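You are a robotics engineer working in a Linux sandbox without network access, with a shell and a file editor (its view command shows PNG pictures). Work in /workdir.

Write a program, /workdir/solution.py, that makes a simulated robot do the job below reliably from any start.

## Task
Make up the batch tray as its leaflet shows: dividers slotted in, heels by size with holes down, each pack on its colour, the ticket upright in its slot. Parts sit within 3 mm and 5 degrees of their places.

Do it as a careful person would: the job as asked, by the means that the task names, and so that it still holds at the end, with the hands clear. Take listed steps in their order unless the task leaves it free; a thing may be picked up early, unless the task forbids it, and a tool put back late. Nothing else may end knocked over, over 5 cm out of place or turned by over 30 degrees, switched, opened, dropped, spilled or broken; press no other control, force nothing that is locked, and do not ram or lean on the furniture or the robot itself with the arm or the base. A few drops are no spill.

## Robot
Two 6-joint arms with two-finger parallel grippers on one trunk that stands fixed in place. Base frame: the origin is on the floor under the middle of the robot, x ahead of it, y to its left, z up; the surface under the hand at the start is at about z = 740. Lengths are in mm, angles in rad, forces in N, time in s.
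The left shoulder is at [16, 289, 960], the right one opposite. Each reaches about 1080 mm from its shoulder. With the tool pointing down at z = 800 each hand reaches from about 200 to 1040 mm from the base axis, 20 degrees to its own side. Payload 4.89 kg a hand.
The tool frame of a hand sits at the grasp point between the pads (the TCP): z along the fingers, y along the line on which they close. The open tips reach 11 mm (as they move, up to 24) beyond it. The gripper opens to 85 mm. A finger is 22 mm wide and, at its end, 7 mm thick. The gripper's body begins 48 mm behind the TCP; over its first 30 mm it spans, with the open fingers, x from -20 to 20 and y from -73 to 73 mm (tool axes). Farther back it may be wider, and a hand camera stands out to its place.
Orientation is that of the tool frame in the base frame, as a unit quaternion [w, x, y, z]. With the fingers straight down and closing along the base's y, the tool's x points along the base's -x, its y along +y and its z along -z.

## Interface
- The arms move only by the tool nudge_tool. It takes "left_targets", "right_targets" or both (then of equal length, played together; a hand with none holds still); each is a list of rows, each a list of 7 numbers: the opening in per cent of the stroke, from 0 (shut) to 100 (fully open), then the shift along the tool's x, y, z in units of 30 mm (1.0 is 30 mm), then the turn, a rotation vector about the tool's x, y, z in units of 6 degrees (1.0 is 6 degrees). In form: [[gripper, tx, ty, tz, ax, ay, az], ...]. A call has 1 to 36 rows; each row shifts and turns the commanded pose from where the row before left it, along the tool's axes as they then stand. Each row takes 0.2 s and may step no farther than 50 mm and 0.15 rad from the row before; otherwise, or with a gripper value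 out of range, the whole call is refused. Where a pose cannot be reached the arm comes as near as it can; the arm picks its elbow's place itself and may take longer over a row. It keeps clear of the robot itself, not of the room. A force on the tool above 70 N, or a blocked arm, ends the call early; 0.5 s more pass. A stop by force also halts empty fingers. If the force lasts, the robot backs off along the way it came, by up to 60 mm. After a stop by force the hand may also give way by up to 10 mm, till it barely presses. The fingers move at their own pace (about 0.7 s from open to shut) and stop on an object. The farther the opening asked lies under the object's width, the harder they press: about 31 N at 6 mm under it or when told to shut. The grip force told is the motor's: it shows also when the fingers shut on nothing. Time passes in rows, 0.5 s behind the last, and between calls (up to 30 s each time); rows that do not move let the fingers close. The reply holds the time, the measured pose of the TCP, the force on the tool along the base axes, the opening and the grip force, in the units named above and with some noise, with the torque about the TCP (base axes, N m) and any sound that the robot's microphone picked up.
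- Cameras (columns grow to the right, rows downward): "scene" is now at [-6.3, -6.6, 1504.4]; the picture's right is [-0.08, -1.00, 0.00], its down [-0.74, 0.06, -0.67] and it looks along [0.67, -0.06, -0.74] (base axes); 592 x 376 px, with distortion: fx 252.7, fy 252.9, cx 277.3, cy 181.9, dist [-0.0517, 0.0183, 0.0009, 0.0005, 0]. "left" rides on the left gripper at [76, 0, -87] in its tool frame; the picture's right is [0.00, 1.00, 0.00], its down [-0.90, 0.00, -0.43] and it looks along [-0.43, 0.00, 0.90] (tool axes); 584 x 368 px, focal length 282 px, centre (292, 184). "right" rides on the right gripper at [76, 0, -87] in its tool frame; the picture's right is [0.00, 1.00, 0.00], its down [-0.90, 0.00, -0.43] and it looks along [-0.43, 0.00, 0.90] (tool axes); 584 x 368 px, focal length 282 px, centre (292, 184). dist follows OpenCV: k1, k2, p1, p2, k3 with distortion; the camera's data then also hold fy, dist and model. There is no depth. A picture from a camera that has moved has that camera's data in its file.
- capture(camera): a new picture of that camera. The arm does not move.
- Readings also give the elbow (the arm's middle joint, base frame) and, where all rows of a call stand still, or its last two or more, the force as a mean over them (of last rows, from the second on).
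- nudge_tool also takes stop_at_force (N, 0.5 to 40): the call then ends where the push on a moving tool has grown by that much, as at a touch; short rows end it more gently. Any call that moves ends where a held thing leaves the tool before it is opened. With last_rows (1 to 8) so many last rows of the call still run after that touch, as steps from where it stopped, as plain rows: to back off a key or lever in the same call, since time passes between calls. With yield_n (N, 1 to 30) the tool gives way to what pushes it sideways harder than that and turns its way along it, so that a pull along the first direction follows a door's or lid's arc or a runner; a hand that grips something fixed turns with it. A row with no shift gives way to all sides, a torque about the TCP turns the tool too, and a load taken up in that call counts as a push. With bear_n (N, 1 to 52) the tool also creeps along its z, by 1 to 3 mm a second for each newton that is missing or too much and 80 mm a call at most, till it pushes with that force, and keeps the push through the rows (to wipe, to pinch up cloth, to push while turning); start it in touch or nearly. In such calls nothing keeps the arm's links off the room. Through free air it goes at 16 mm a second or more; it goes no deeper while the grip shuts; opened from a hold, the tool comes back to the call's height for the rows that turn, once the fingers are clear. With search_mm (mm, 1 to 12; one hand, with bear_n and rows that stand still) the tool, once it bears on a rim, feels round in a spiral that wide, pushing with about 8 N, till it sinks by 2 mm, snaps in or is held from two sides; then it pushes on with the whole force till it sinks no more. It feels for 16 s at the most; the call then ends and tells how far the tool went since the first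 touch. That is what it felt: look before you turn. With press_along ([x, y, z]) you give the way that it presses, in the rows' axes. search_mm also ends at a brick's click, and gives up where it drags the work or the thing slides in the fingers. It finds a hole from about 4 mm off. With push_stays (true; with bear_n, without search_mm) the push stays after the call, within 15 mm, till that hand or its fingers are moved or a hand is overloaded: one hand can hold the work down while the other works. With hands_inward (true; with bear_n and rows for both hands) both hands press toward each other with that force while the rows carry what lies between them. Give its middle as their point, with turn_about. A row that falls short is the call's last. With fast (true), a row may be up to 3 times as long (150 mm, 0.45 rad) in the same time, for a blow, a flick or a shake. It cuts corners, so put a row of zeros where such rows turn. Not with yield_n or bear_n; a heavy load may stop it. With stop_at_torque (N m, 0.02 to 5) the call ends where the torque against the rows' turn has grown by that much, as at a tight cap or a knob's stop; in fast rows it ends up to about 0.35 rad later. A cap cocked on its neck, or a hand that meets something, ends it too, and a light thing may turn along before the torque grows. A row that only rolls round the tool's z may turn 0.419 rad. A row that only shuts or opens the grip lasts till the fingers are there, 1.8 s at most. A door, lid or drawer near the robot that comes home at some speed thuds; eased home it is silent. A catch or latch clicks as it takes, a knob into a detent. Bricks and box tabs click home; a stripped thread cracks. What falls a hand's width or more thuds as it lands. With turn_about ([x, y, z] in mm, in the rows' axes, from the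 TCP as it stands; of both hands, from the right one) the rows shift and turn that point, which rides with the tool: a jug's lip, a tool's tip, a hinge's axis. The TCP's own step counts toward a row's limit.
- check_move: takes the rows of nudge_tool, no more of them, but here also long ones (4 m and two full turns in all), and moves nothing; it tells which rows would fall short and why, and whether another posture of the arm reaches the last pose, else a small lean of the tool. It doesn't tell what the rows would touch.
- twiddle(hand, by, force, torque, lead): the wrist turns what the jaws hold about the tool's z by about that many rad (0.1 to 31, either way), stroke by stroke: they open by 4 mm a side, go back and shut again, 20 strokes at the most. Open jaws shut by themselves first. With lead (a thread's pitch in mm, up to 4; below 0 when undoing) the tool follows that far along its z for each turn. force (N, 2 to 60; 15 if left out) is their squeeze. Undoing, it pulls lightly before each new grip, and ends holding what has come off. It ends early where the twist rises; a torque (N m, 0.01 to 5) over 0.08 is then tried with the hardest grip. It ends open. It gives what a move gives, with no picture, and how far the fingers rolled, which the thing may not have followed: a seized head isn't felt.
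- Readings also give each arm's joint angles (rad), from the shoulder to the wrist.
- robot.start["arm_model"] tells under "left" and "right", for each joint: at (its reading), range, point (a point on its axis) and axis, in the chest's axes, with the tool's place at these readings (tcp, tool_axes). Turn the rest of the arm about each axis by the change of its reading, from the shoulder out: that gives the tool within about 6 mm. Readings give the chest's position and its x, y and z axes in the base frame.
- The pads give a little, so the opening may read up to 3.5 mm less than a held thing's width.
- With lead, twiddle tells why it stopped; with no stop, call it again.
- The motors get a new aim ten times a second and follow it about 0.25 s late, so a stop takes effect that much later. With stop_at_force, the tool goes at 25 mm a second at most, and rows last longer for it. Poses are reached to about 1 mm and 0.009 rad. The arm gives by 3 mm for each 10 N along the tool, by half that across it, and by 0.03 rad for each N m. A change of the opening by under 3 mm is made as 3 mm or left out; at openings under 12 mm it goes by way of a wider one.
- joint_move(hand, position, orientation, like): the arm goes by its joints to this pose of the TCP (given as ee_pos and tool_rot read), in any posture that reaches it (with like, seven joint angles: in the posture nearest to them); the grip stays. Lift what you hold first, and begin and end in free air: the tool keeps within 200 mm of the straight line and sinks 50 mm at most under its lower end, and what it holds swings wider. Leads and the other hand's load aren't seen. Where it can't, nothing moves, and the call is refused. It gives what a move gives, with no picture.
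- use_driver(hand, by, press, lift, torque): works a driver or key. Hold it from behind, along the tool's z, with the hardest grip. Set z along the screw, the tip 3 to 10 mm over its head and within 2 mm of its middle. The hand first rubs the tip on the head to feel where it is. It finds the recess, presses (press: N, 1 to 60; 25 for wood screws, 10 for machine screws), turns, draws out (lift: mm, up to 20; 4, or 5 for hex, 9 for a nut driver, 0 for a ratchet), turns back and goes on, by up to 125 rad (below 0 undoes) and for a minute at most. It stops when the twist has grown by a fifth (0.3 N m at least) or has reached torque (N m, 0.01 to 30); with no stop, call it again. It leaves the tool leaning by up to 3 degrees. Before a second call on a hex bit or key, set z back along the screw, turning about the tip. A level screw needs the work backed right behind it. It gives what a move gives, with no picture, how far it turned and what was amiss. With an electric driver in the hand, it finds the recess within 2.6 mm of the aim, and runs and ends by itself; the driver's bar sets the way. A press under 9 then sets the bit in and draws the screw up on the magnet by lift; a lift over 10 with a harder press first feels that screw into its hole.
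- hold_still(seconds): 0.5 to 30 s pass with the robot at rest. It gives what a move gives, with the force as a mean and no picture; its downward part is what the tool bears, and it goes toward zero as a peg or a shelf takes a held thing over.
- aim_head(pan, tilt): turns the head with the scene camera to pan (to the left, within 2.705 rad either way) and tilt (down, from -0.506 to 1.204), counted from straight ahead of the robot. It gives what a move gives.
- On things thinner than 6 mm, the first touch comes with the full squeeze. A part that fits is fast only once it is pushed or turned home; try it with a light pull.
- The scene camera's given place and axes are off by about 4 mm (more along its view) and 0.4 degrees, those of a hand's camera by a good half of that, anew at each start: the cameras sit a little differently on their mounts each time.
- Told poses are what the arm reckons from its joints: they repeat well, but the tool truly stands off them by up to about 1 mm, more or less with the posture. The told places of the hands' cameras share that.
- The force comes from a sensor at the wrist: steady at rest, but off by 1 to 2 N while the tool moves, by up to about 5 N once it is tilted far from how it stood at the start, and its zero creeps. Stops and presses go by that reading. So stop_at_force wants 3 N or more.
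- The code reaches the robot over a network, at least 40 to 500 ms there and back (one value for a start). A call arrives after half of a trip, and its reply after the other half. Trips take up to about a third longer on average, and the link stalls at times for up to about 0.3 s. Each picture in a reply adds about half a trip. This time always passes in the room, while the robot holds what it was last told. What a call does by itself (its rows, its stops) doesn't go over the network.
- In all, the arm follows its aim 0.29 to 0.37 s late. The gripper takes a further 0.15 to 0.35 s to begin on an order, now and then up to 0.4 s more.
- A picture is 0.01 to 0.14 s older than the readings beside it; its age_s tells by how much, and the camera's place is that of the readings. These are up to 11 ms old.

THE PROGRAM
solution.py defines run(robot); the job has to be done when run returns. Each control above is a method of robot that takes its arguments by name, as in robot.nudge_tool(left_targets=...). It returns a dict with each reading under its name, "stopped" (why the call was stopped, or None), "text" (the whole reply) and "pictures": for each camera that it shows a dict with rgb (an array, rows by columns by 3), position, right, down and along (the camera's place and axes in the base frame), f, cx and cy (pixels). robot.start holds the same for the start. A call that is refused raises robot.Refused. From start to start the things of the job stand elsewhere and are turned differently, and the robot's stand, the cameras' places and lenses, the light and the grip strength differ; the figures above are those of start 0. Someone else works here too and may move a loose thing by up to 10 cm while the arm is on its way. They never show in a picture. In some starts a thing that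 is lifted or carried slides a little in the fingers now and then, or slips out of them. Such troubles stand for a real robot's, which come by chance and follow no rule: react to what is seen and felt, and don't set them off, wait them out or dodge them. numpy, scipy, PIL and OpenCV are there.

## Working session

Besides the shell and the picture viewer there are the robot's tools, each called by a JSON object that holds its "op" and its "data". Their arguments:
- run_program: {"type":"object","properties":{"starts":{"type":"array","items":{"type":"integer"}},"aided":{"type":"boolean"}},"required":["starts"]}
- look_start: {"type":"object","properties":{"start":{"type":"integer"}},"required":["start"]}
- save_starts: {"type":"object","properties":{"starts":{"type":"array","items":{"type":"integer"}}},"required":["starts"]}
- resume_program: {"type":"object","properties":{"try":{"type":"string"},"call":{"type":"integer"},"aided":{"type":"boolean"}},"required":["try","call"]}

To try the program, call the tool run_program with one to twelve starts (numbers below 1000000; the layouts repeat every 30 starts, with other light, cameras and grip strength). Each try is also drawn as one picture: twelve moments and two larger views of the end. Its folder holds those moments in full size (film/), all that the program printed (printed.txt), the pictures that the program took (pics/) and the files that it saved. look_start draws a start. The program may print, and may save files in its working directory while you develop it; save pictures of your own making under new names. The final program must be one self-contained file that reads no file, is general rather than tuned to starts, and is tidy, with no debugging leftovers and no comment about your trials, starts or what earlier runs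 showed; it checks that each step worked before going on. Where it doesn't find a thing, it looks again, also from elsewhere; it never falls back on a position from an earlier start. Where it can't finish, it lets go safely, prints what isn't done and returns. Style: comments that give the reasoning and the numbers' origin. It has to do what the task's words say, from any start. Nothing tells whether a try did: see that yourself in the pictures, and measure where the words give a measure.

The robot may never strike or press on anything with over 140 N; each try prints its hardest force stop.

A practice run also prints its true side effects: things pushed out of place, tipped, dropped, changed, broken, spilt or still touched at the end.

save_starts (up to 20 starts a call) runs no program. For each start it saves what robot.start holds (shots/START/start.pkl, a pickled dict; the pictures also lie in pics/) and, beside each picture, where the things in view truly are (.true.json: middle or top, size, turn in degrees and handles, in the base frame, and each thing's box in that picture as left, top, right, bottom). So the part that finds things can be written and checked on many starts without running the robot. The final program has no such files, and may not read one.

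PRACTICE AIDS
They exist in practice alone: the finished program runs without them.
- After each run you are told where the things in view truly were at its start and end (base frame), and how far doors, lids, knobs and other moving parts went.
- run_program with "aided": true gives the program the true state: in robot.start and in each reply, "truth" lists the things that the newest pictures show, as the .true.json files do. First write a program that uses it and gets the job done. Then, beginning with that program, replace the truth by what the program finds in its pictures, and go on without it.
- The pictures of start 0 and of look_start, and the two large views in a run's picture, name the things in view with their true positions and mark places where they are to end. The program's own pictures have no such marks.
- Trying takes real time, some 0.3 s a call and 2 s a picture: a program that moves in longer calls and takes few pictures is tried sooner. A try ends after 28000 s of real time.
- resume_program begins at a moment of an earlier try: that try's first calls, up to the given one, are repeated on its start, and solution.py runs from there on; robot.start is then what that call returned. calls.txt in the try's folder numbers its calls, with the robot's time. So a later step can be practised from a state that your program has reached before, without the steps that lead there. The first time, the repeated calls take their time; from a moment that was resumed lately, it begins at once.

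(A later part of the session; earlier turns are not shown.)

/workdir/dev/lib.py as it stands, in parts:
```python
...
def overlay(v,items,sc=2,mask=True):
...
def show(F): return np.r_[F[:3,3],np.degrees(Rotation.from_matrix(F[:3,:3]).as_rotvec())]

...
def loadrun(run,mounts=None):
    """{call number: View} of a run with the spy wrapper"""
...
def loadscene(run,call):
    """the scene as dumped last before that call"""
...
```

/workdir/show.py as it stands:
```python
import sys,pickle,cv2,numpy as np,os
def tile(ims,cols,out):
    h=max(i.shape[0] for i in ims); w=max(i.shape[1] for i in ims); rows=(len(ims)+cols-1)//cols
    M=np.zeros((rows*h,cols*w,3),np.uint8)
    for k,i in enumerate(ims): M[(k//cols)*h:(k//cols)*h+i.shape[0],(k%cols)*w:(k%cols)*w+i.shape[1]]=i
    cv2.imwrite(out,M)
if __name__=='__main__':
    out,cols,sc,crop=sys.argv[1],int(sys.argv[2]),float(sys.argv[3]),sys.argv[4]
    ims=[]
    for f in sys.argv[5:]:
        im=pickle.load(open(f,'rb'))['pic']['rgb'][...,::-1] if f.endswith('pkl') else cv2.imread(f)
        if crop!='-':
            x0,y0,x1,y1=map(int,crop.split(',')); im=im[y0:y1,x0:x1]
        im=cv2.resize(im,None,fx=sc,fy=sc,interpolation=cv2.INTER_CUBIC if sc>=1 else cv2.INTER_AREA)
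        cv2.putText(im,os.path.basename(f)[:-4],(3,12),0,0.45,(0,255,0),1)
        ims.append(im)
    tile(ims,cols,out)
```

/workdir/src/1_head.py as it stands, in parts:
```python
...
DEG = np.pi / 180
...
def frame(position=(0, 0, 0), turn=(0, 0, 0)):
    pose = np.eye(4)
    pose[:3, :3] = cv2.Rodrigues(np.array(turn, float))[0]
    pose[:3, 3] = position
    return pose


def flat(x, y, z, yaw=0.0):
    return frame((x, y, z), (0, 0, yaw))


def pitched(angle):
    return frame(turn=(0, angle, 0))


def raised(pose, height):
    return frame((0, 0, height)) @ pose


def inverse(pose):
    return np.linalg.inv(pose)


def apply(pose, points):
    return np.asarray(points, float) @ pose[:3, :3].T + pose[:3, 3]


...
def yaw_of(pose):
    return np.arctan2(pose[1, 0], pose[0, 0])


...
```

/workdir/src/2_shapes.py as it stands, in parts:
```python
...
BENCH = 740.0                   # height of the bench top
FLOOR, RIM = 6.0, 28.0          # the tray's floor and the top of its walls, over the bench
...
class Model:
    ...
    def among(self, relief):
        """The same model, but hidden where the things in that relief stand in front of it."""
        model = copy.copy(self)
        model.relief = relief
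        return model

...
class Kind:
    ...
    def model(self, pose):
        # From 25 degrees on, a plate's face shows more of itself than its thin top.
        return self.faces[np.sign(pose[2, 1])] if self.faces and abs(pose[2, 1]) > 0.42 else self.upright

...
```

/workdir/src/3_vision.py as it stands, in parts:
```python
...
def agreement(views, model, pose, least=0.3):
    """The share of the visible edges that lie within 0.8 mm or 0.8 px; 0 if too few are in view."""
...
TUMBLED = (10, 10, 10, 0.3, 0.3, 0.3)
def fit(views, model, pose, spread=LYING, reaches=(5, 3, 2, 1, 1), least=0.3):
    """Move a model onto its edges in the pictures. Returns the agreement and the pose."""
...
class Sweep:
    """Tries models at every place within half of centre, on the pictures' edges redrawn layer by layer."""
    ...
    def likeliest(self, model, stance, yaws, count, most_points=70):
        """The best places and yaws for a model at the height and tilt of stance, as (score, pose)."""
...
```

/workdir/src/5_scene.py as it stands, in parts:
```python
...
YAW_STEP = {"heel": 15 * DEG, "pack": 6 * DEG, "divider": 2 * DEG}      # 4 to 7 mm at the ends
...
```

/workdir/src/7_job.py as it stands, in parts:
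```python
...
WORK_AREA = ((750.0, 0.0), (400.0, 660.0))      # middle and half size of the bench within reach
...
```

```bash
cd /workdir && ls runs | tail -12; cat dev/d.sh dev/s.sh; cat dev/log.py; cat dev/lib.py; cat dev/drop.py; cat t28.py; cat dev/pic.py
```

```text
030_start128
031_start136
032_start137
033_start200
033_start201
033_start202
033_start203
034_start135
034_start136
034_start140
034_start141
034_start142
#!/bin/bash
# compact story of the drops in a run: d.sh NNN [start]
for f in /workdir/runs/$1_start${2:-*}/log.txt; do echo "== $(basename $(dirname $f))"
awk '/EMULATED|left the tool/{on=1} /DONE/{if(on)printf " DONE\n"; on=0}
 on&&/^(long|short|large|medium|small|red|white|grey|ticket)/{printf " | %s", (k==$1)?"":$1; k=$1}
 !on&&/^(long|short|large|medium|small|red|white|grey|ticket)/{k=$1; nm=$1}
 /EMULATED/{printf "%s drop%s:", nm, $5} /left the tool/{printf " SLIP"}
 on&&/upright/{for(i=2;i<=NF;i++) if($i+0==$i){printf " u%s",$i; break}} on&&/tumbled/{printf " t%s",$2}
 on&&/found/{gsub(/[][]/," "); printf " (%s %s %s y%s t%s)",$3,$4,$5,$7,$9}
 on&&/  plan/{printf " %s-%s %s",$2,substr($3,1,1),$5} on&&/make room/{printf " ROOM"} on&&/rescue at/{printf " rescue"} on&&/  leg/{printf " leg"} on&&/  under/{printf " scoop:%s",$2}
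 on&&/  look/{if($2<0.7)printf " look%s",$2} on&&/seated/{printf " seat%s",$2} on&&/  slide/{printf " slide"}
 /TROUBLE/&&!/left the fingers/{$1=""; printf " [%s]",substr($0,2,42)} /FAILED/{printf "\n%s\n",$0} /FINAL/{print}' $f | cut -c1-${3:-420}; done
#!/bin/bash
# summary without the plain one-shot successes
python3 /workdir/dev/sum.py $1 | cut -c1-${2:-240} | awk '!/^(long|short|large|medium|small|red|white|grey|ticket).*:( P-[lr] [0-9.]+\/[0-9.]+)( fall[0-9.]+ left[0-9.]+)?( \|  slide)? OK/' | grep -v '^ *$' | grep -v '>>END'

# ---- development wrapper (not part of the solution)
import pickle as _pickle
np.set_printoptions(suppress=True, precision=2, linewidth=200)
def show(F): return np.r_[F[:3,3],np.degrees(Rotation.from_matrix(F[:3,:3]).as_rotvec())]
def showd(a,b): return offset(a,b)/[1,1,1,DEG,DEG,DEG]
_LOG=open('log.txt','w')
def log(*a): print(*a,file=_LOG,flush=True)
class _Spy:
    def __init__(s,r): s.r=r; s.start=r.start; s.Refused=r.Refused; s.n=0; s.last=r.start; s.truth=r.start.get('truth')
    def __getattr__(s,name):
        def call(**k):
            out=getattr(s.r,name)(**k); s.n+=1; s.truth=out.get('truth',s.truth)
            if name=='capture':
                h=k['camera']; log(f'  #{s.n} picture {h}')
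                _pickle.dump(dict(pic={a:b for a,b in out['pictures'][h].items() if a!='rgb'},hand=h,truth=out.get('truth'),read={a:b for a,b in s.last.items() if a!='pictures'}),open(f'p{s.n:03d}.pkl','wb'))
            elif 'clock' in out:
                s.last=out
                if 'out of reach' in out['text']: log(f'  #{s.n} SHORT',[l for l in out['text'].split('\n') if 'out of reach' in l])
                if out['stopped'] or 'heard' in out['text'] or 'sound' in out['text']: log(f'  #{s.n} t={out["clock"]} stopped:',out['stopped'],[l for l in out['text'].split('\n') if 'heard' in l or 'sound' in l])
            return out
        return call
def true_error(arms,kind,pose):
    T=arms.robot.truth
    if not T: return ''
    c=pose@frame((0,0,kind.height/2))
    L=[t for t in T if all(w in t['name'] for w in str(kind).split()) and 'stand' not in t['name']]
    if not L: return 'TRUE unseen'
    t=min(L,key=lambda t:np.linalg.norm(c[:3,3]-t['centre']))
    d=c[:3,:3].T@(t['centre']-c[:3,3])
    return 'TRUE-est %s yaw %.1f tilt %s'%(np.round(d,1),wrap(t['yaw']*DEG-yaw_of(c))/DEG,t['tilt'])
_run=run
def run(robot): _run(_Spy(robot))
def dump(job,part):
    s=job.scene; u=s.surroundings
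    _pickle.dump(dict(tray=s.tray,rack=s.rack,stand=s.stand,sur=u and (u.heights,u.edge),mount=job.arms.mount,index=s.parts.index(part),
        parts=[(p.pose,p.near,p.home) for p in s.parts]),open(f's{job.arms.robot.n:03d}.pkl','wb'))
import glob,pickle,sys,os,time,json
for _f in sorted(glob.glob('/workdir/src/[0-9]*.py')): exec(compile(open(_f).read(),_f,'exec'))
def log(*a): pass
sys.path.insert(0,'/workdir')
from show import tile
np.set_printoptions(suppress=True,precision=2,linewidth=200)
def toolpose(read,h):
    q=read[h+'_tool_rot']; return frame(read[h+'_ee_pos'],Rotation.from_quat([q[1],q[2],q[3],q[0]]).as_rotvec())
def loadview(f,mounts):
    d=pickle.load(open(f,'rb')); h=d['hand']; v=View(h,d['pic'],mounts[h]); v.hand=h; v.read=d['read']; v.rgb=d['pic']['rgb']; v.name=os.path.basename(f)
    for k in HANDS:
        T=toolpose(d['read'],k)
        for b in finger_bodies(d['read'][k+'_gripper_width'])+(HAND_BODIES if k!=h else []): v.hide(apply(T,b))
    return v
def overlay(v,items,sc=2,mask=True):
    im=cv2.resize(np.ascontiguousarray(v.rgb[...,::-1]),None,fx=sc,fy=sc,interpolation=cv2.INTER_CUBIC)
    if mask:
        cs,_=cv2.findContours(cv2.resize(v.free,None,fx=sc,fy=sc,interpolation=0),cv2.RETR_LIST,cv2.CHAIN_APPROX_SIMPLE); cv2.drawContours(im,cs,-1,(255,128,0),1)
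    for model,pose in items:
        m=Match(v,model,pose,2.5)
        found,clear,scale,keep=m.off,m.clear,m.scale,m.seen
        uv=v.project(apply(pose,model.points[keep]))[0]
        for p,f,c,s in zip(uv,found,clear,scale):
            ok=c>.3 and abs(f)<max(.8,.8*s)
            cv2.circle(im,tuple(int(x) for x in np.round(((p+.5)*sc-.5)*8)),7,(0,200,0) if ok else (255,0,255),-1,cv2.LINE_AA,3)
    cv2.putText(im,v.name,(3,12),0,.45,(0,255,0),1)
    return im
def show(F): return np.r_[F[:3,3],np.degrees(Rotation.from_matrix(F[:3,:3]).as_rotvec())]

def truth_pose(t):
    F=flat(*t['centre'][:2],BENCH,t['yaw']*DEG)
    return F@frame((0,-7,0)) if 'tray' in t['name'] else F

def loadrun(run,mounts=None):
    """{call number: View} of a run with the spy wrapper"""
    ps=sorted(glob.glob(run+'/p[0-9]*.pkl'),key=lambda f:int(os.path.basename(f)[1:-4]))
    out={}
    js=[(f,json.load(open(f))) for f in sorted(glob.glob(run+'/pics/*.json'),key=lambda f:int(os.path.basename(f).split('_')[0])) if 'true' not in f and not os.path.basename(f).startswith('000_')]
    k=0
    for f in ps:
        d=pickle.load(open(f,'rb')); h=d['hand']
        while not (js[k][0].endswith(h+'.json') and np.allclose(js[k][1].get('position',js[k][1].get('pos')),d['pic']['position'],atol=0.2)): k+=1
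        d['pic']['rgb']=cv2.imread(js[k][0][:-5]+'.png')[...,::-1]; png=js[k][0][:-5]+'.png'; k+=1
        v=View(h,d['pic'],np.zeros(6) if mounts is None else mounts[h]); v.read=d['read']; v.rgb=d['pic']['rgb']; v.name=os.path.basename(f); v.truth=d['truth']; v.png=png
        v.tool={k_:toolpose(d['read'],k_) for k_ in HANDS}
        for k_ in HANDS:
            for b in finger_bodies(d['read'][k_+'_gripper_width'])+(HAND_BODIES if k_!=h else []): v.hide(apply(v.tool[k_],b))
        out[int(os.path.basename(f)[1:-4])]=v
    return out
def showd(a,b): return offset(a,b)/[1,1,1,DEG,DEG,DEG]

def loadscene(run,call):
    """the scene as dumped last before that call"""
    f=max((f for f in glob.glob(run+'/s[0-9]*.pkl') if int(f.split('/s')[-1][:-4])<=call),key=lambda f:int(f.split('/s')[-1][:-4]))
    d=pickle.load(open(f,'rb')); s=Scene(d['tray']); s.rack,s.stand=d['rack'],d['stand']
    if d['sur']:
        s.surroundings=u=Surroundings.__new__(Surroundings); u.cell=4; u.heights,u.edge=d['sur']
        if np.size(u.edge)==2: u.edge=flat(u.edge[1],0,BENCH,-u.edge[0])
        u.brink=u.inland(level_grid(u.ORIGIN + (u.EXTENT - 4) / 2, (u.EXTENT - 4) / 2, 4, BENCH))<-20
    for p,(pose,near,home) in zip(s.parts,d['parts']): p.pose,p.near,p.home=pose,near,home
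    return s,s.parts[d['index']],d['mount']

# ---- emulated drops (development only)
DROP={'divider':1}
ONLY=('divider',)
ROWS_AT=(1,2,3,4,5,6,7,8,9,11)
_carry=Job.carry; _count=collections.Counter(); _sab=[None]
def _dropping(self,part,hand,grasp,end):
    f=part.kind.family
    if _count[id(part)]<DROP.get(f,0):
        _count[id(part)]+=1
        _sab[0]=ROWS_AT[int(abs(self.scene.tray[0,3]*1000+self.arms.reading['clock']*10))%len(ROWS_AT)]
    return _carry(self,part,hand,grasp,end)
Job.carry=_dropping
_get=_Spy.__getattr__
def _getattr(s,name):
    call=_get(s,name)
    if name!='nudge_tool' or _sab[0] is None: return call
    def sab(**k):
        n=_sab[0]; _sab[0]=None
        for key in k:
            if key.endswith('targets'):
                n=min(n,max(0,len(k[key])-3)); rows=(k[key]+[k[key][-1][:1]+[0]*6]*3)[:n+3]
                k[key]=[[min(100,r[0]+(22 if i>=n else 0))]+r[1:] for i,r in enumerate(rows)]
        log('  EMULATED DROP at row',n)
        return call(**k)
    return sab
_Spy.__getattr__=_getattr
_steps=Job.steps
Job.steps=lambda self:[s for s in _steps(self) if s[0].kind.family in ONLY]
exec(open('dev/lib.py').read())
import re
def terr(T,kind,pose):
    c=pose@kind.middle; L=[t for t in T if all(w in t['name'] for w in str(kind).split()) and 'stand' not in t['name']]
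    if not L: return None
    t=min(L,key=lambda t:np.linalg.norm(c[:3,3]-t['centre']))
    return np.linalg.norm(t['centre']-c[:3,3]), np.degrees(np.arccos(c[2,2]))-t['tilt'], t['tilt']
cases=[]
for r in sys.argv[1:]:
  for run in sorted(glob.glob('runs/'+r)):
    L=open(run+'/log.txt').read().split('\n'); seen=set()
    for i,l in enumerate(L):
        if l.startswith('  tumbled') and i+1<len(L) and 'found' in L[i+1]:
            ks=[int(m.group(1)) for x in L[max(0,i-4):i] if (m:=re.match(r'  #(\d+) picture',x))]
            key=tuple(np.round(np.array(re.findall(r'-?\d+\.\d*',l)[1:3],float)/4))
            if len(ks)==3 and key not in seen: cases.append((run,ks)); seen.add(key)
cache={}; out=[]
for run,ks in cases:
    try: sc,part,m=loadscene(run,ks[0])
    except Exception as e: continue
    if part.pose is not None or part.near is None: continue
    if run not in cache: cache={run:loadrun(run,m)}
    views=[cache[run][k] for k in ks]; T=[t for v in views for t in v.truth or []]
    sw=Sweep(views,part.near[:2],130,part.kind.half_length+45); t=time.time()
    s,p=sc.find_tumbled(part,sw); e=terr(T,part.kind,p) if s else None
    print(run[5:],ks[0],part.kind,'%.2f'%s,e and 'd %.1f dt %.0f (%d)'%e,'%.0fs'%(time.time()-t),flush=True)
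exec(open('/workdir/dev/lib.py').read())
# usage: pic.py out scale run:call run:call ...
out,sc=sys.argv[1],float(sys.argv[2]); ims=[]; cache={}
for a in sys.argv[3:]:
    r,k=a.split(':'); r=glob.glob(f'/workdir/runs/{r}')[0]
    V=cache.setdefault(r,None) or loadrun(r); cache[r]=V
    v=V[int(k)] if int(k)>0 else list(V.values())[int(k)]
    im=cv2.resize(np.ascontiguousarray(v.rgb[...,::-1]),None,fx=sc,fy=sc,interpolation=cv2.INTER_CUBIC)
    cv2.putText(im,a+' '+v.hand,(3,14),0,.5,(0,255,0),1); ims.append(im)
n=2 if len(ims)<=4 else 3
n=min(n,len(ims))
while len(ims)%n: ims.append(ims[0]*0)
cv2.imwrite(out,np.vstack([np.hstack(ims[i:i+n]) for i in range(0,len(ims),n)]))
```

```bash
cd /workdir && ls runs/034*142* | head -40; cat runs/034*142*/log.txt 2>/dev/null | cut -c1-200 | tail -70
```

```text
cal.pickle
calls.txt
film
film.png
log.txt
p002.pkl
p003.pkl
p005.pkl
p006.pkl
p008.pkl
p009.pkl
p012.pkl
p014.pkl
p016.pkl
p019.pkl
p021.pkl
p023.pkl
p025.pkl
p032.pkl
p034.pkl
p036.pkl
p038.pkl
p039.pkl
p041.pkl
p042.pkl
p044.pkl
p045.pkl
p048.pkl
p050.pkl
p052.pkl
p055.pkl
p056.pkl
p058.pkl
p059.pkl
p061.pkl
p062.pkl
p065.pkl
p067.pkl
p069.pkl
p072.pkl
  #19 picture left
  #21 picture left
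  #23 picture left
tray [785.58  46.37 740.     0.     0.   -87.94] {'left': array([ 0.09,  1.78,  8.14, -0.  ,  0.  , -0.  ]), 'right': array([-1.87, -0.64,  1.28,  0.  , -0.  ,  0.  ])} [0.92 0.95 0.92 0.94 0.96 0.96]
rack 0.8988513100833546 [800.4  300.35 746.     0.     0.     1.48]
  large heel 0.96 [ 978.28 -305.72 -127.94]
  medium heel 0.99 [ 668.83  476.33 -167.57]
  small heel 0.98 [1066.68  359.07  142.46]
  large heel 0.95 [874.83 434.5   51.68]
  medium heel 0.93 [ 768.85 -403.05   93.54]
  small heel 0.97 [ 699.98 -421.05  102.76]
  red pack 0.91 [ 810.92 -225.92 -101.33]
  white pack 0.91 [ 953.62 -184.36  -12.06]
  grey pack 0.95 [ 688.03 -223.39  -66.09]
  ticket 0.82 [ 996.69   68.17 -100.3 ]
edge 598.0 0.0 0.823095621632748 [600.89  -0.   740.     0.     0.     0.04]
long divider t=41.6 at [799.24 345.34 746.     0.     0.     1.48] off [-298.29  -14.61    0.      0.      0.     89.42]
  plan Plan left price 5.2 grasp 0.0 to [ 0. 39.  6.  0.]
  #25 picture left
  look 0.78 [0.39 0.22 0.07] TRUE-est [-0.6 -0.6  0. ] yaw 0.5 tilt 0
  grip 4.0 of 4.0 opening 22 [0.2, 0.2, -0.1]
  carry lifts [0 0 0 0 0 0 0 0 0 0 0 0 0 0 0 0]
  EMULATED DROP at row 11
TROUBLE the part has left the fingers
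  #32 picture left
  #34 picture left
  #36 picture left
  upright long divider 0.46 [821.51 142.79 746.     0.     0.   -61.57]
  tumbled 0.66 [907.76  50.3  766.02 -26.96 -27.84  88.9 ]
  #38 picture left
  #39 picture right
  #41 picture left
  #42 picture right
  #44 picture left
  #45 picture right
  upright long divider 0.32 [816.28 139.86 746.     0.     0.   120.67]
  tumbled 0.86 [1107.36  484.94  758.8    -0.03  174.05   45.88]
  #48 picture left
  #50 picture left
  #52 picture left
  upright long divider 0.31 [1089.9   499.46  746.      0.      0.     -0.03]
  tumbled 0.61 [1116.92  483.69  739.45  -51.26   -0.05   -0.07]
  #55 picture left
  #56 picture right
  #58 picture left
  #59 picture right
  #61 picture left
  #62 picture right
  upright long divider 0.65 [758.08 284.42 746.     0.     0.     1.58]
  tumbled 0.85 [1073.15 -423.76  759.73    0.19  172.29  -49.71]
  #65 picture right
  #67 picture right
  #69 picture right
  upright long divider 0.3 [1017.7  -439.64  746.      0.      0.      0.17]
  tumbled 0.62 [ 999.83 -424.1   738.97   51.77    0.03    0.03]
  #72 picture left
  #73 picture right
  #75 picture left
  #76 picture right
  #78 picture left
  #79 picture right
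  upright long divider 0.49 [819.09 135.37 746.     0.     0.   -59.28]
  tumbled 0.68 [1035.72   59.92  788.33   38.27  -28.54  -83.02]
  #82 picture left
  #84 picture left
  #86 picture left
  upright long divider 0.17 [901.42 161.54 746.     0.     0.    88.36]
  tumbled 0.0 None
FAILED the long divider was not found
END 313.6
```

```bash
cd /workdir && python3 dev/pic.py v/a.png 1.5 '034*142:32' '034*142:34' '034*142:36' '034*142:50'; python3 - <<'E'
exec(open('dev/lib.py').read())
run=glob.glob('runs/034*142')[0]
sc,part,m=loadscene(run,32); V=loadrun(run,m)
for t in V[34].truth:
    if 'divider' in t['name']: print(t)
print(part.near)
E
```

```text
{'name': 'long divider', 'centre': [816.0, 141.0, 772.0], 'size': [319.0, 4.0, 22.0], 'yaw': -59.0, 'tilt': 6, 'foot_top_z': [746.0, 798.0]}
{'name': 'short divider', 'centre': [800.0, 286.0, 757.0], 'size': [233.0, 4.0, 22.0], 'yaw': 2.0, 'tilt': 0, 'foot_top_z': [746.0, 768.0]}
{'name': 'long divider', 'centre': [799.0, 316.0, 757.0], 'size': [319.0, 4.0, 22.0], 'yaw': 2.0, 'tilt': 0, 'foot_top_z': [746.0, 768.0]}
{'name': 'short divider', 'centre': [801.0, 256.0, 757.0], 'size': [233.0, 4.0, 22.0], 'yaw': 2.0, 'tilt': 0, 'foot_top_z': [746.0, 768.0]}
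{'name': 'divider rack', 'centre': [800.0, 301.0, 747.0], 'size': [110.0, 214.0, 15.0], 'yaw': -88.0, 'tilt': 0, 'foot_top_z': [740.0, 755.0]}
[819.8  98.4 822.8]
```

View /workdir/v/a.png

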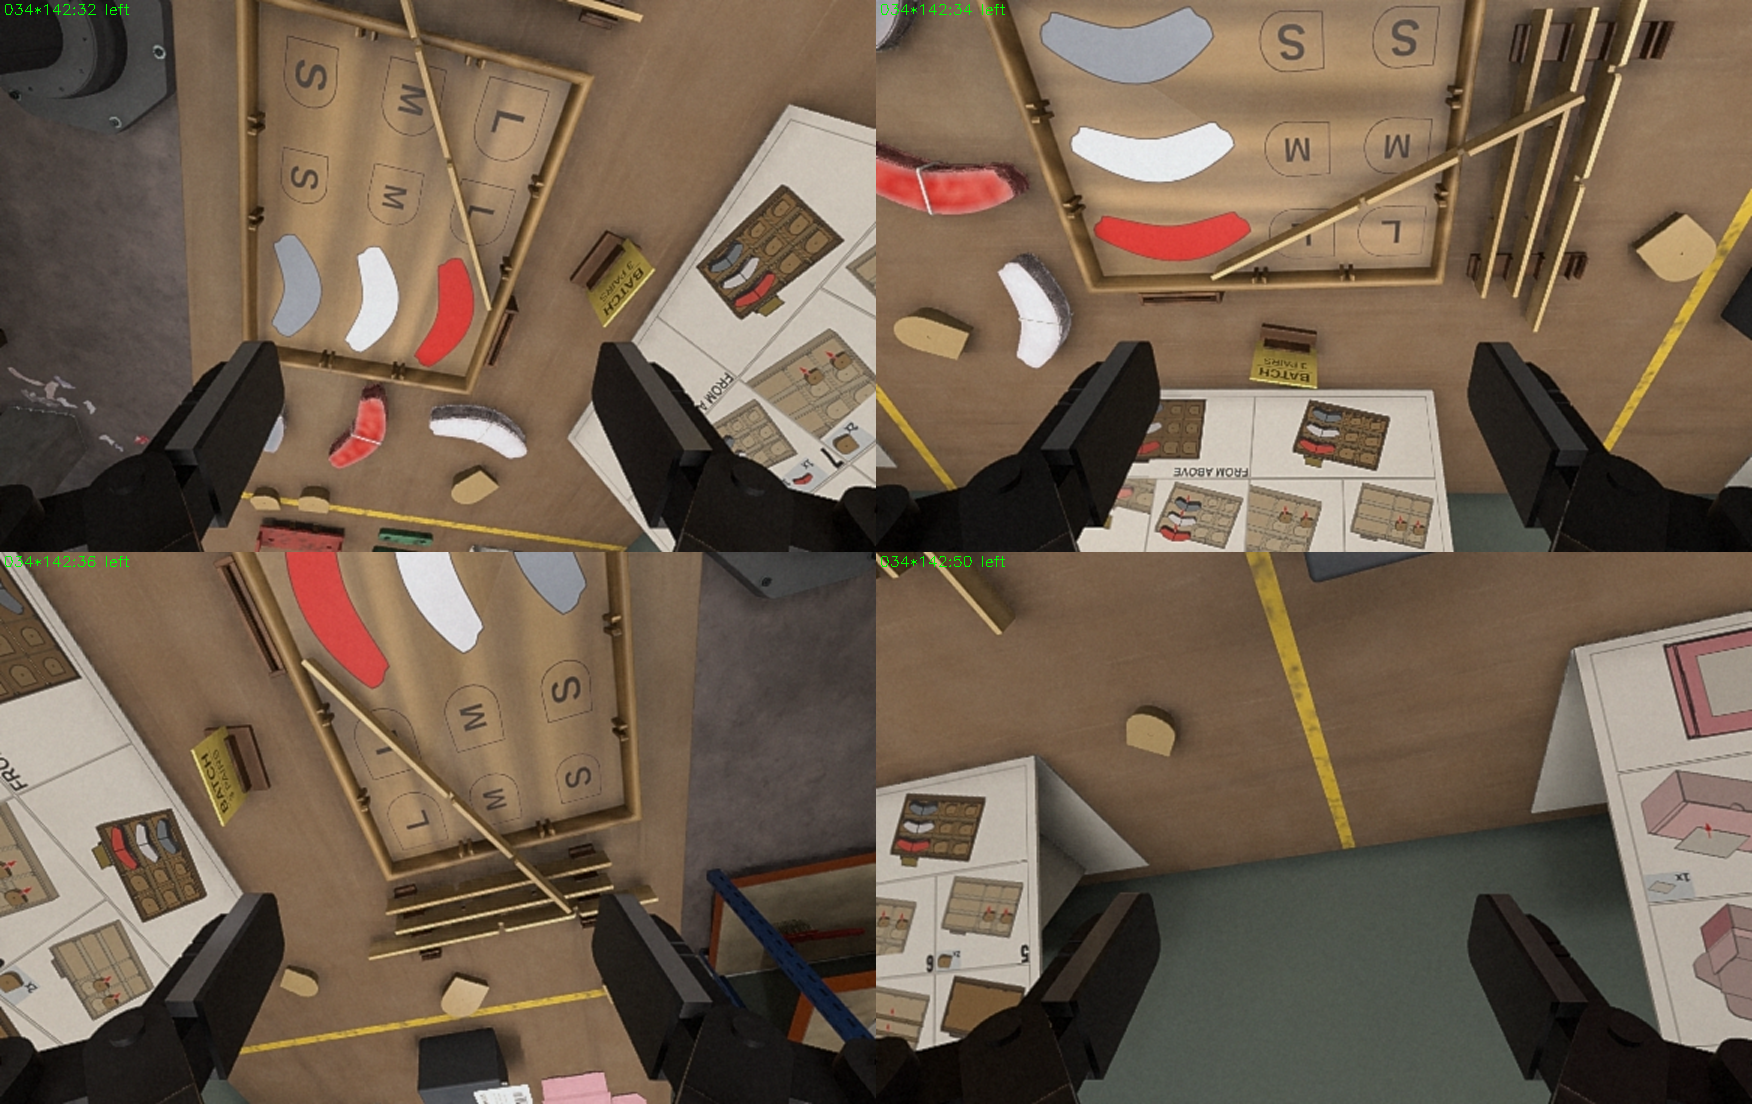

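```bash
cd /workdir && cat > t30.py <<'E'
exec(open('dev/lib.py').read())
run=glob.glob('runs/'+sys.argv[1])[0]; ks=[int(k) for k in sys.argv[2:]]
sc,part,m=loadscene(run,ks[0]); V=loadrun(run,m); views=[V[k] for k in ks]
kind=part.kind
T=[t for v in views for t in v.truth or [] if t['name']==str(kind)]
print({(tuple(t['centre']),t['yaw'],t['tilt']) for t in T})
sweep=Sweep(views,part.near[:2],130,kind.half_length+45) if len(ks)==3 else Sweep(views,*WORK_AREA,kind.half_length+45,cell=3.0)
relief=sc.relief(without=part); found=[]
turns = [(pitch,roll,pitched(pitch * DEG) @ frame(turn=(roll * DEG, 0, 0))) for pitch in (0, -3, 3, -6, 6, -10, 10) for roll in (0, 90, -90, 50, -50, 130, -130)]
yaws = np.arange(0, 2 * np.pi, YAW_STEP[kind.family]); t=time.time()
for (p,r,turn), height in itertools.product(turns, range(1, int(RIM) + 1, 9)):
    stance = turn @ inverse(kind.middle)
    stance = raised(stance, BENCH + height - apply(stance, kind.body)[:, 2].min())
    found += [(s,pose,p,r,height) for s,pose in sweep.likeliest(kind.model(turn), stance, yaws, count=2, most_points=45)]
print(time.time()-t)
n=0
for s,pose,p,r,h in sorted(found,key=lambda r:-r[0]):
    depths = relief.depths(apply(pose, kind.body)); ok=np.mean(depths > 7) < 0.3 and depths.max() > -9
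    c=(pose@kind.middle)[:3,3]; d=min(np.linalg.norm(c-t['centre']) for t in T)
    n+=ok
    if (ok and n<12) or d<25:
        f,q=fit(views,kind.model(pose).among(relief),pose,least=.5,spread=TUMBLED,reaches=(6,4,3,2,1,1))
        print(n,ok,'%.2f'%s,p,r,h,c.round(),round(yaw_of(pose)/DEG),'d %.0f'%d,'depth %.1f'%depths.max(),'fit %.2f'%f,(q@kind.middle)[:3,3].round())
E
python3 t30.py '034*142' 32 34 36 | head -60
```

```text
{((799.0, 316.0, 757.0), 2.0, 0), ((816.0, 141.0, 772.0), -59.0, 6)}
9.090532779693604
1 True 0.60 0 -50 28 [898.  52. 777.] 92 d 121 depth 0.0 fit 0.52 [899.  53. 774.]
2 True 0.60 0 130 28 [898.  52. 777.] 92 d 121 depth 0.0 fit 0.50 [899.  53. 774.]
3 True 0.59 3 -130 19 [898.  48. 776.] -86 d 124 depth 9.0 fit 0.49 [899.  49. 774.]
4 True 0.59 -3 130 19 [898.  48. 776.] 94 d 124 depth 9.0 fit 0.49 [899.  49. 773.]
5 True 0.59 0 -130 28 [898.  52. 777.] -88 d 121 depth 0.0 fit 0.50 [899.  53. 774.]
6 True 0.58 3 50 19 [898.  52. 776.] -86 d 121 depth 9.0 fit 0.51 [899.  54. 774.]
7 True 0.58 0 -130 28 [898.  64. 777.] -88 d 112 depth 0.0 fit 0.48 [899.  63. 774.]
8 True 0.58 0 50 28 [898.  52. 777.] -88 d 121 depth 0.0 fit 0.51 [899.  54. 774.]
9 True 0.58 -3 -50 19 [898.  50. 776.] 94 d 122 depth 9.0 fit 0.51 [899.  50. 773.]
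10 True 0.58 6 50 1 [902.  50. 766.] -86 d 125 depth 23.3 fit 0.51 [899.  51. 773.]
11 True 0.57 -6 130 10 [898.  46. 775.] 94 d 125 depth 18.0 fit 0.39 [899.  47. 775.]
111 True 0.52 3 0 10 [816. 140. 769.] -60 d 3 depth 5.6 fit 0.84 [818. 141. 772.]
149 True 0.51 6 0 1 [816. 140. 769.] -60 d 3 depth 5.0 fit 0.84 [818. 141. 772.]
190 True 0.47 3 0 19 [814. 140. 778.] -60 d 7 depth -3.4 fit 0.84 [818. 141. 772.]
199 True 0.46 0 0 10 [816. 144. 761.] -62 d 12 depth 18.0 fit 0.84 [818. 141. 772.]
205 True 0.46 3 0 1 [818. 144. 760.] -60 d 12 depth 15.0 fit 0.84 [818. 141. 772.]
229 True 0.45 0 0 28 [814. 136. 779.] -62 d 9 depth 0.0 fit 0.49 [818. 138. 778.]
259 True 0.43 -3 0 28 [812. 136. 787.] -62 d 17 depth -1.1 fit 0.33 [814. 141. 785.]
```

```bash
cd /workdir && grep -n -A70 'EMULATED' runs/034*141/log.txt | grep -v '^[0-9]*-  *#.*picture' | cut -c1-170 | sed -n 18,62p; grep -n picture runs/034*141/log.txt | sed -n 20,48p | tr '\n' ' '
```

```text
59-  #65 t=190.3 stopped: stopped in row 8 (right hand): the force on the tool changed by as much as was asked; the commanded pose now lies on the row's line, as far alon
60-  seated 1.9 [-0.2, -0.3, 0.9]
62-  look 0.89 [ 0.    0.32 -0.03] TRUE-est [ 0.6 -0.   0. ] yaw -0.2 tilt 0
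63-  tray 0.96 [ 0.64  0.02 -0.05]
64-  DONE long divider [0.   0.3  0.01]
65-long divider t=195.7 at [805.6  368.92 746.     0.     0.    -0.12] off [-253.99   74.91    0.      0.      0.     89.65]
66-  plan Plan left price 5.0 grasp 0.0 to [ -0. -39.   6.   0.]
68-  look 0.74 [ 0.03 -0.24 -0.01] TRUE-est [-0.6  1.3  0. ] yaw 0.1 tilt 0
69-  grip 3.9 of 4.0 opening 22 [-0.1, 0.5, 0.6]
70-  carry lifts [0 0 0 0 0 0 0 0 0 0 0 0 0 0 0 0]
71:  EMULATED DROP at row 9
72-TROUBLE the part has left the fingers
76-  upright long divider 0.56 [848.68 308.02 746.     0.     0.   179.91]
77-  tumbled 0.65 [891.8  122.77 767.2  -34.71 -33.4   85.26]
84-  upright long divider 0.66 [762.81 307.96 746.     0.     0.     0.01]
85-  tumbled 0.79 [1117.9   531.3   756.92   -0.14  169.84   57.77]
88-  upright long divider 0.31 [1095.81  530.9   746.      0.      0.     -0.33]
89-  tumbled 0.7 [1036.43  544.79  739.3    51.2     0.02   -0.07]
90-  found TRUE-est [-276.2 -177.3  272.5] yaw -55.9 tilt 0
91-long divider t=296.7 at [1036.43  544.79  739.3    51.2     0.02   -0.07] off [-428.92  306.45   -6.7    40.01   39.87   83.14]
92-TROUBLE there is no way to take the long divider
96-  upright long divider 0.22 [1091.15  543.6   746.      0.      0.     -0.02]
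97-  tumbled 0.7 [1115.33  532.94  739.83  -30.48    0.05   -0.06]
98-  found TRUE-est [-355.  -295.9 -139.9] yaw -55.9 tilt 0
99-long divider t=323.1 at [1115.33  532.94  739.83  -30.48    0.05   -0.06] off [-416.75  385.3    -6.17  -23.95  -23.78   87.4 ]
100-TROUBLE there is no way to take the long divider
104-  upright long divider 0.37 [1092.16  543.29  746.      0.      0.     -0.07]
105-  tumbled 0.62 [1100.83  544.57  739.12    0.05  -71.04  165.3 ]
112-  upright long divider 0.59 [762.56 307.87 746.     0.     0.     0.02]
113-  tumbled 0.11 [637.44  76.14 723.29  15.92  -8.07 -85.92]
117-  upright long divider 0.6 [763.03 338.22 746.     0.     0.    -0.11]
118-  tumbled 0.45 [764.72 212.57 755.62   3.    -6.76 -56.77]
125-  upright long divider 0.55 [762.79 338.42 746.     0.     0.    -0.14]
126-  tumbled 0.57 [892.72 120.48 765.66  36.11 -36.32 -84.47]
130-  upright long divider 0.6 [762.83 338.26 746.     0.     0.    -0.09]
131-  tumbled 0.67 [880.78 147.3  779.51 102.92 105.17  42.3 ]
138-  upright long divider 0.54 [849.43 308.08 746.     0.     0.   179.94]
139-  tumbled 0.83 [892.77 123.94 765.35 -23.06 -23.11  88.02]
--
172:  EMULATED DROP at row 4
173-TROUBLE the part has left the fingers
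177-  upright short divider 0.23 [885.9   64.34 746.    -0.    -0.   -93.41]
178-  tumbled 0.97 [778.62 232.13 768.22   4.5   -0.11  -0.08]
179-  found TRUE-est [-0.6 -0.3 -0.2] yaw 0.1 tilt 0
180-short divider t=643.3 at [778.62 232.13 768.22   4.5   -0.11  -0.08] off [ 8.33 40.28 22.22  4.5  -0.12 -0.22]
47:  #44 picture left 53:  #60 picture right 61:  #69 picture right 67:  #72 picture left 73:  #79 picture left 74:  #81 picture left 75:  #83 picture left 78:  #85 picture left 79:  #86 picture right 80:  #88 picture left 81:  #89 picture right 82:  #91 picture left 83:  #92 picture right 86:  #95 picture left 87:  #97 picture left 93:  #99 picture left 94:  #101 picture left 95:  #103 picture left 101:  #105 picture left 102:  #107 picture left 103:  #109 picture left 106:  #112 picture left 107:  #113 picture right 108:  #115 picture left 109:  #116 picture right 110:  #118 picture left 111:  #119 picture right 114:  #122 picture left 115:  #124 picture left 
```

```bash
cd /workdir && python3 t30.py '034*141' 79 81 83 | head -40; python3 dev/pic.py v/a.png 1.5 '034*141:79' '034*141:81' '034*141:83' '034*141:97'; sed -n 140,170p runs/034*141/log.txt | cut -c1-150
```

```text
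{((760.0, 213.0, 779.0), -56.0, 0), ((810.0, 115.0, 757.0), -90.0, 0)}
9.272688865661621
1 True 0.69 -3 -50 19 [876. 117. 776.] 92 d 68 depth 9.0 fit 0.51 [883. 119. 773.]
2 True 0.69 -3 130 19 [876. 121. 776.] 92 d 69 depth 9.0 fit 0.49 [883. 122. 773.]
3 True 0.68 3 -130 19 [876. 119. 776.] -88 d 69 depth 9.0 fit 0.49 [883. 120. 773.]
4 True 0.68 0 130 28 [876. 123. 777.] 90 d 69 depth 0.0 fit 0.49 [882. 122. 773.]
5 True 0.67 -6 -50 10 [876. 111. 775.] 94 d 68 depth 18.0 fit 0.45 [883. 111. 771.]
6 True 0.67 -6 130 10 [876. 111. 775.] 94 d 68 depth 18.0 fit 0.24 [872. 113. 786.]
7 True 0.67 0 -130 28 [876. 119. 777.] -90 d 69 depth 0.0 fit 0.49 [883. 120. 773.]
8 True 0.66 6 -130 10 [876. 113. 775.] -86 d 68 depth 18.0 fit 0.23 [868. 112. 791.]
9 True 0.66 0 50 28 [876. 117. 777.] -90 d 69 depth 0.0 fit 0.50 [883. 118. 773.]
10 True 0.66 0 -50 28 [876. 125. 777.] 90 d 69 depth 0.0 fit 0.50 [883. 122. 773.]
11 True 0.66 -3 130 28 [872. 123. 785.] 92 d 68 depth -3.2 fit 0.48 [883. 123. 773.]
23 False 0.63 0 130 1 [812. 129. 750.] 90 d 16 depth 27.0 fit 0.11 [809. 133. 750.]
27 False 0.63 0 130 1 [812. 107. 750.] 90 d 11 depth 27.0 fit 0.00 [808. 111. 754.]
77 False 0.60 0 -130 1 [812. 107. 750.] -90 d 11 depth 27.0 fit 0.21 [807. 117. 759.]
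89 True 0.59 -3 130 1 [810. 123. 758.] 90 d 8 depth 22.3 fit 0.15 [806. 122. 761.]
92 False 0.59 0 -50 1 [812. 113. 750.] 90 d 8 depth 26.2 fit 0.00 [808. 119. 753.]
98 True 0.58 3 130 10 [808. 123. 767.] 88 d 13 depth 18.0 fit 0.28 [805. 122. 772.]
111 True 0.58 -6 130 1 [806. 125. 766.] 92 d 14 depth 22.3 fit 0.30 [803. 126. 771.]
113 False 0.58 0 -50 1 [812.  97. 750.] 90 d 19 depth 27.0 fit 0.00 [808.  93. 750.]
115 True 0.57 0 130 10 [808. 119. 759.] 90 d 5 depth 18.0 fit 0.28 [804. 122. 769.]
121 True 0.57 -3 130 10 [808. 123. 767.] 92 d 13 depth 12.7 fit 0.42 [802. 124. 776.]
123 True 0.57 0 130 19 [808. 123. 768.] 90 d 14 depth 9.0 fit 0.40 [803. 123. 777.]
125 True 0.57 6 130 1 [806. 121. 766.] 88 d 11 depth 27.0 fit 0.31 [803. 122. 771.]
136 True 0.56 0 130 10 [812. 105. 759.] 92 d 10 depth 18.0 fit 0.21 [812. 105. 759.]
140 True 0.56 0 0 10 [808. 117. 761.] 90 d 5 depth 18.0 fit 0.44 [812. 113. 759.]
142 False 0.56 0 50 1 [812. 107. 750.] -90 d 11 depth 27.0 fit 0.20 [806. 110. 760.]
143 True 0.56 3 130 1 [812. 121. 758.] 88 d 6 depth 27.0 fit 0.27 [806. 123. 770.]
146 True 0.56 -3 130 19 [804. 123. 776.] 92 d 21 depth 4.6 fit 0.42 [802. 124. 777.]
148 True 0.55 -3 130 1 [810. 105. 758.] 90 d 10 depth 27.0 fit 0.22 [802. 107. 774.]
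149 True 0.55 0 0 28 [760. 211. 779.] -56 d 2 depth 0.0 fit 0.34 [758. 210. 776.]
151 False 0.55 3 0 1 [808. 117. 760.] 90 d 5 depth 27.0 fit 0.35 [816. 109. 756.]
153 True 0.55 3 -130 10 [808. 119. 767.] -88 d 11 depth 12.7 fit 0.43 [802. 116. 776.]
160 True 0.55 6 -130 10 [804. 113. 775.] -88 d 19 depth 18.0 fit 0.33 [802. 115. 780.]
162 True 0.55 6 -130 1 [806. 117. 766.] -88 d 10 depth 22.3 fit 0.45 [802. 115. 776.]
163 True 0.55 0 -130 10 [816. 105. 759.] -90 d 11 depth 18.0 fit 0.61 [815. 102. 759.]
167 True 0.54 3 130 1 [810. 107. 758.] 90 d 8 depth 22.3 fit 0.31 [803. 112. 773.]
168 False 0.54 -3 0 1 [808. 115. 760.] -90 d 4 depth 27.0 fit 0.50 [816. 113. 755.]
171 True 0.54 3 -130 1 [812. 105. 758.] -92 d 10 depth 27.0 fit 0.17 [808. 105. 763.]
  #154 picture left
  #156 picture left
  #158 picture left
  upright long divider 0.46 [762.62 215.62 746.     0.     0.   -56.37]
  tumbled 0.82 [758.63 210.76 767.09  -3.89   1.85 -56.26]
  found TRUE-est [-1.1  1.5  1.1] yaw 0.3 tilt 0
long divider t=565.7 at [758.63 210.76 767.09  -3.89   1.85 -56.26] off [-96.02  27.29  21.09  -3.96  -1.4   33.46]
  plan Plan left price 5.4 grasp 0.0 to [ -0. -39.   6.   0.]
  #160 picture left
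  look 0.79 [-0.49 -0.12 -0.05] TRUE-est [-0.6  1.7  0. ] yaw 0.3 tilt 0
  tray 0.95 [ 1.03 -0.29  0.02]
  grip 3.9 of 4.0 opening 22 [-0.2, 0.9, 0.5]
  carry lifts [1 1 1 1 1 1 1]
  #166 picture left
  held TRUE-est [-0.5  0.1  0.5] yaw -0.3 tilt 1
  tray 0.94 [ 0.34  0.12 -0.04]
  end in 0.9 [-0.3, 0.6, 0.6]
  #169 t=604.0 stopped: stopped in row 8 (left hand): the force on the tool changed by as much as was asked; the commanded pose now lies on the row's 
  at wall True 0.6 [-0.3, -0.5, 0.3]
  level False [-1.3, 2.1, 0.6] [-0.22, -0.13, -0.01]
  #171 t=609.8 stopped: stopped in row 10 (left hand): the force on the tool changed by as much as was asked; the commanded pose now lies on the row's
  seated -0.1 [-0.3, 1.0, 1.7]
  #175 picture left
  look 0.82 [ 0.    0.11 -0.05] TRUE-est [0.3 0.  0. ] yaw -0.1 tilt 0
  tray 0.94 [-0.41  0.02 -0.07]
  DONE long divider [-1.04  0.39  0.  ]
short divider t=615.3 at [805.54 338.92 746.     0.     0.    -0.12] off [ 35.5  147.01   0.     0.     0.    -0.25]
  plan Plan left price 4.4 grasp 0.0 to [-78.  -0.   6.  90.]
  #177 picture left
  look 0.99 [ 0.29 -0.58 -0.01] TRUE-est [-0.8  0.7  0. ] yaw 0.1 tilt 0
  grip 3.9 of 4.0 opening 22 [-0.3, 0.8, 1.1]
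```

View /workdir/v/a.png

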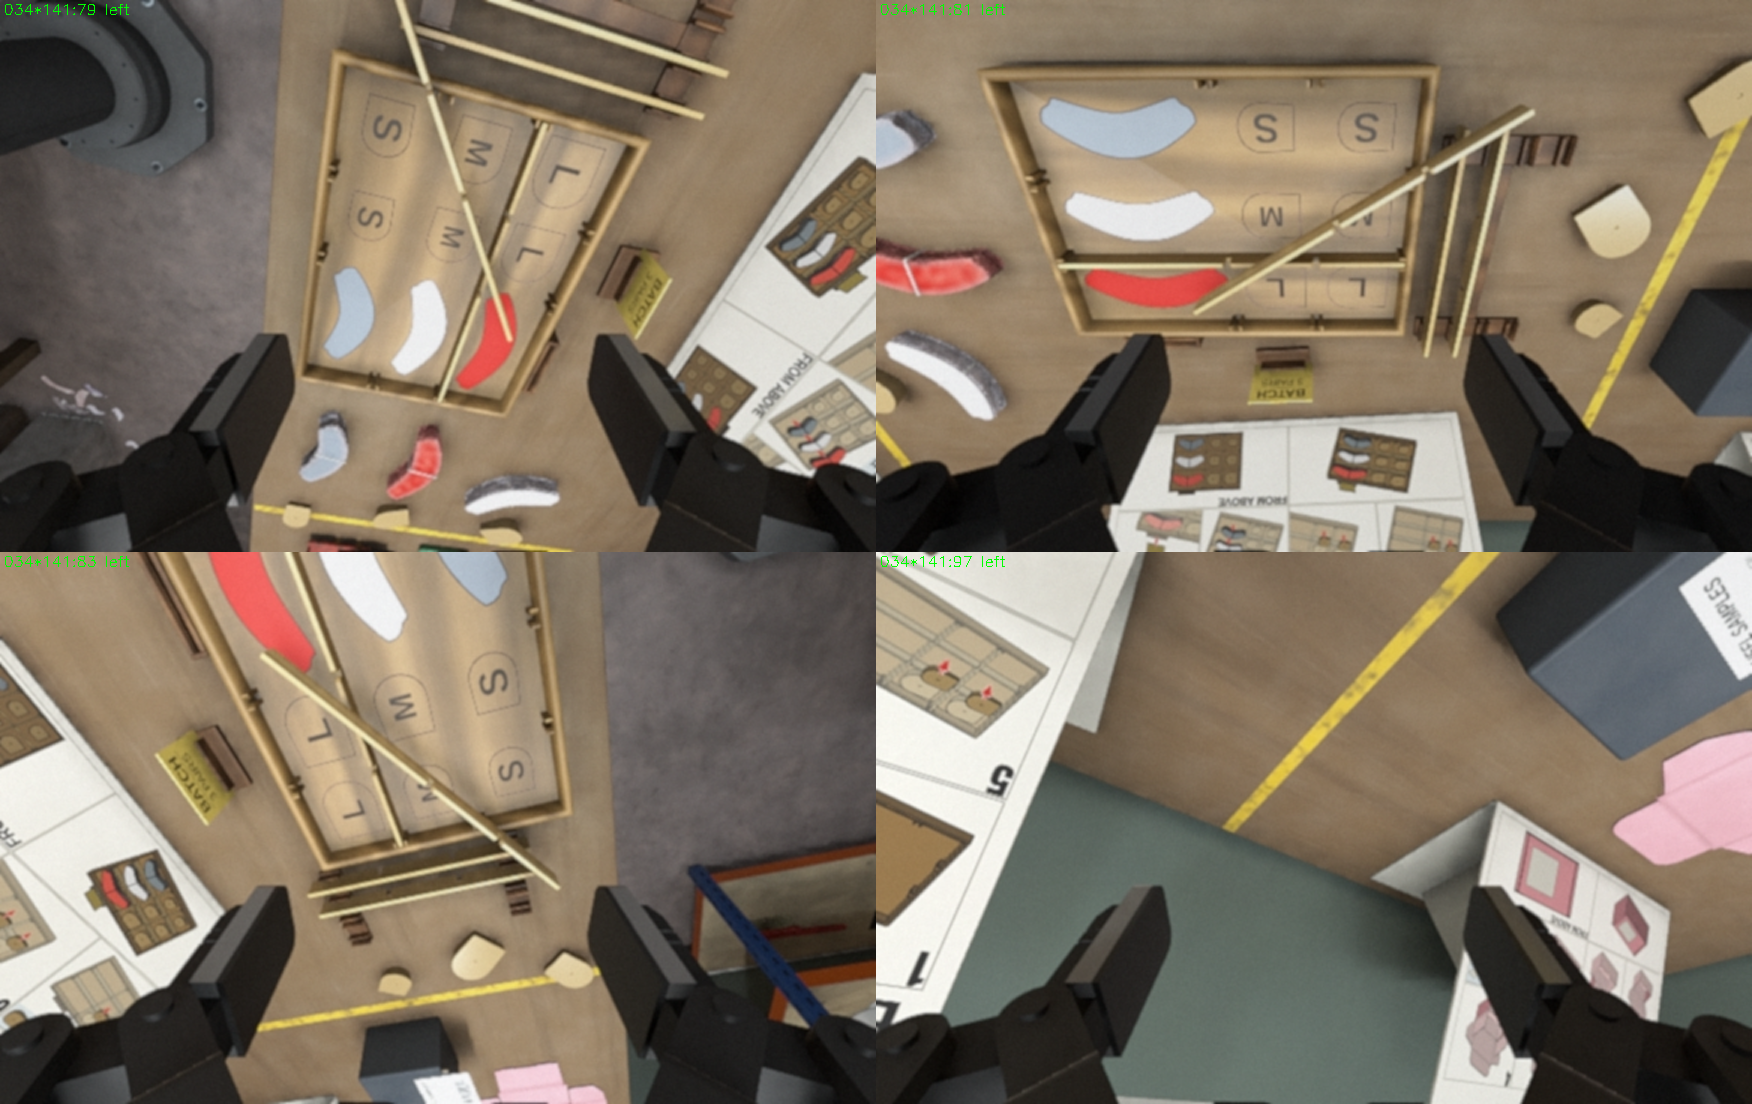

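```bash
cd /workdir && cat > t31.py <<'E'
exec(open('dev/lib.py').read())
run=glob.glob('runs/034*141')[0]; ks=[79,81,83]
sc,part,m=loadscene(run,ks[0]); V=loadrun(run,m); views=[V[k] for k in ks]
kind=part.kind; relief=sc.relief(without=part)
for yaw in (-56,124):
  for st in ((760,213),(760,211)):
    pose=flat(*st,768,yaw*DEG)
    for sp in (TUMBLED,(10,10,10,0.03,.3,.3)):
      for re_ in ((6,4,3,2,1,1),(3,2,1,1)):
        f,q=fit(views,kind.model(pose).among(relief),pose,least=.5,spread=sp,reaches=re_)
        print(yaw,st,sp,re_,'%.2f'%f,show(q),[round(agreement([v],kind.upright.among(relief),q),2) for v in views])
f,q=fit(views,kind.upright.among(relief),flat(760,213,768,-56*DEG),least=.5,spread=TUMBLED,reaches=(6,4,3,2,1,1))
ims=[overlay(v,[(kind.upright.among(relief),q)],sc=3) for v in views]
cv2.imwrite('v/a.png',np.hstack([ims[0][0:750,700:1150],ims[1][0:750,600:1400],ims[2][0:750,480:1150]]))
E
python3 t31.py
```

```text
-56 (760, 213) (10, 10, 10, 0.3, 0.3, 0.3) (6, 4, 3, 2, 1, 1) 0.34 [755.18 208.56 764.92 -14.52   7.51 -55.93] [0.41, 0.29, 0.33]
-56 (760, 213) (10, 10, 10, 0.3, 0.3, 0.3) (3, 2, 1, 1) 0.39 [754.87 208.47 765.23 -14.91   7.78 -55.86] [0.58, 0.28, 0.34]
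-56 (760, 213) (10, 10, 10, 0.03, 0.3, 0.3) (6, 4, 3, 2, 1, 1) 0.85 [761.11 212.88 768.45   4.19  -2.36 -56.33] [0.85, 0.87, 0.84]
-56 (760, 213) (10, 10, 10, 0.03, 0.3, 0.3) (3, 2, 1, 1) 0.86 [761.17 212.84 768.4    4.22  -2.28 -56.3 ] [0.86, 0.86, 0.85]
-56 (760, 211) (10, 10, 10, 0.3, 0.3, 0.3) (6, 4, 3, 2, 1, 1) 0.34 [755.12 208.52 764.95 -14.65   7.58 -55.92] [0.44, 0.28, 0.33]
-56 (760, 211) (10, 10, 10, 0.3, 0.3, 0.3) (3, 2, 1, 1) 0.35 [755.15 208.61 765.01 -14.41   7.42 -55.93] [0.45, 0.29, 0.33]
-56 (760, 211) (10, 10, 10, 0.03, 0.3, 0.3) (6, 4, 3, 2, 1, 1) 0.86 [761.11 212.88 768.45   4.19  -2.36 -56.33] [0.85, 0.87, 0.84]
-56 (760, 211) (10, 10, 10, 0.03, 0.3, 0.3) (3, 2, 1, 1) 0.85 [761.11 212.78 768.41   4.16  -2.21 -56.27] [0.86, 0.85, 0.85]
124 (760, 213) (10, 10, 10, 0.3, 0.3, 0.3) (6, 4, 3, 2, 1, 1) 0.31 [754.09 207.79 765.28  10.36  20.12 122.42] [0.53, 0.09, 0.34]
124 (760, 213) (10, 10, 10, 0.3, 0.3, 0.3) (3, 2, 1, 1) 0.53 [758.69 210.96 766.25   2.15   4.59 123.65] [0.59, 0.43, 0.58]
124 (760, 213) (10, 10, 10, 0.03, 0.3, 0.3) (6, 4, 3, 2, 1, 1) 0.71 [761.03 212.86 768.39  -2.7   -4.68 123.55] [0.68, 0.71, 0.73]
124 (760, 213) (10, 10, 10, 0.03, 0.3, 0.3) (3, 2, 1, 1) 0.71 [761.09 212.83 768.33  -2.61  -4.69 123.58] [0.69, 0.71, 0.73]
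124 (760, 211) (10, 10, 10, 0.3, 0.3, 0.3) (6, 4, 3, 2, 1, 1) 0.30 [753.46 207.35 765.23  11.51  22.23 122.12] [0.52, 0.06, 0.34]
124 (760, 211) (10, 10, 10, 0.3, 0.3, 0.3) (3, 2, 1, 1) 0.54 [758.44 210.75 766.26   2.53   5.5  123.59] [0.64, 0.42, 0.57]
124 (760, 211) (10, 10, 10, 0.03, 0.3, 0.3) (6, 4, 3, 2, 1, 1) 0.71 [761.03 212.86 768.4   -2.69  -4.67 123.55] [0.7, 0.71, 0.73]
124 (760, 211) (10, 10, 10, 0.03, 0.3, 0.3) (3, 2, 1, 1) 0.70 [761.01 212.75 768.36  -2.49  -4.59 123.63] [0.67, 0.7, 0.73]
```

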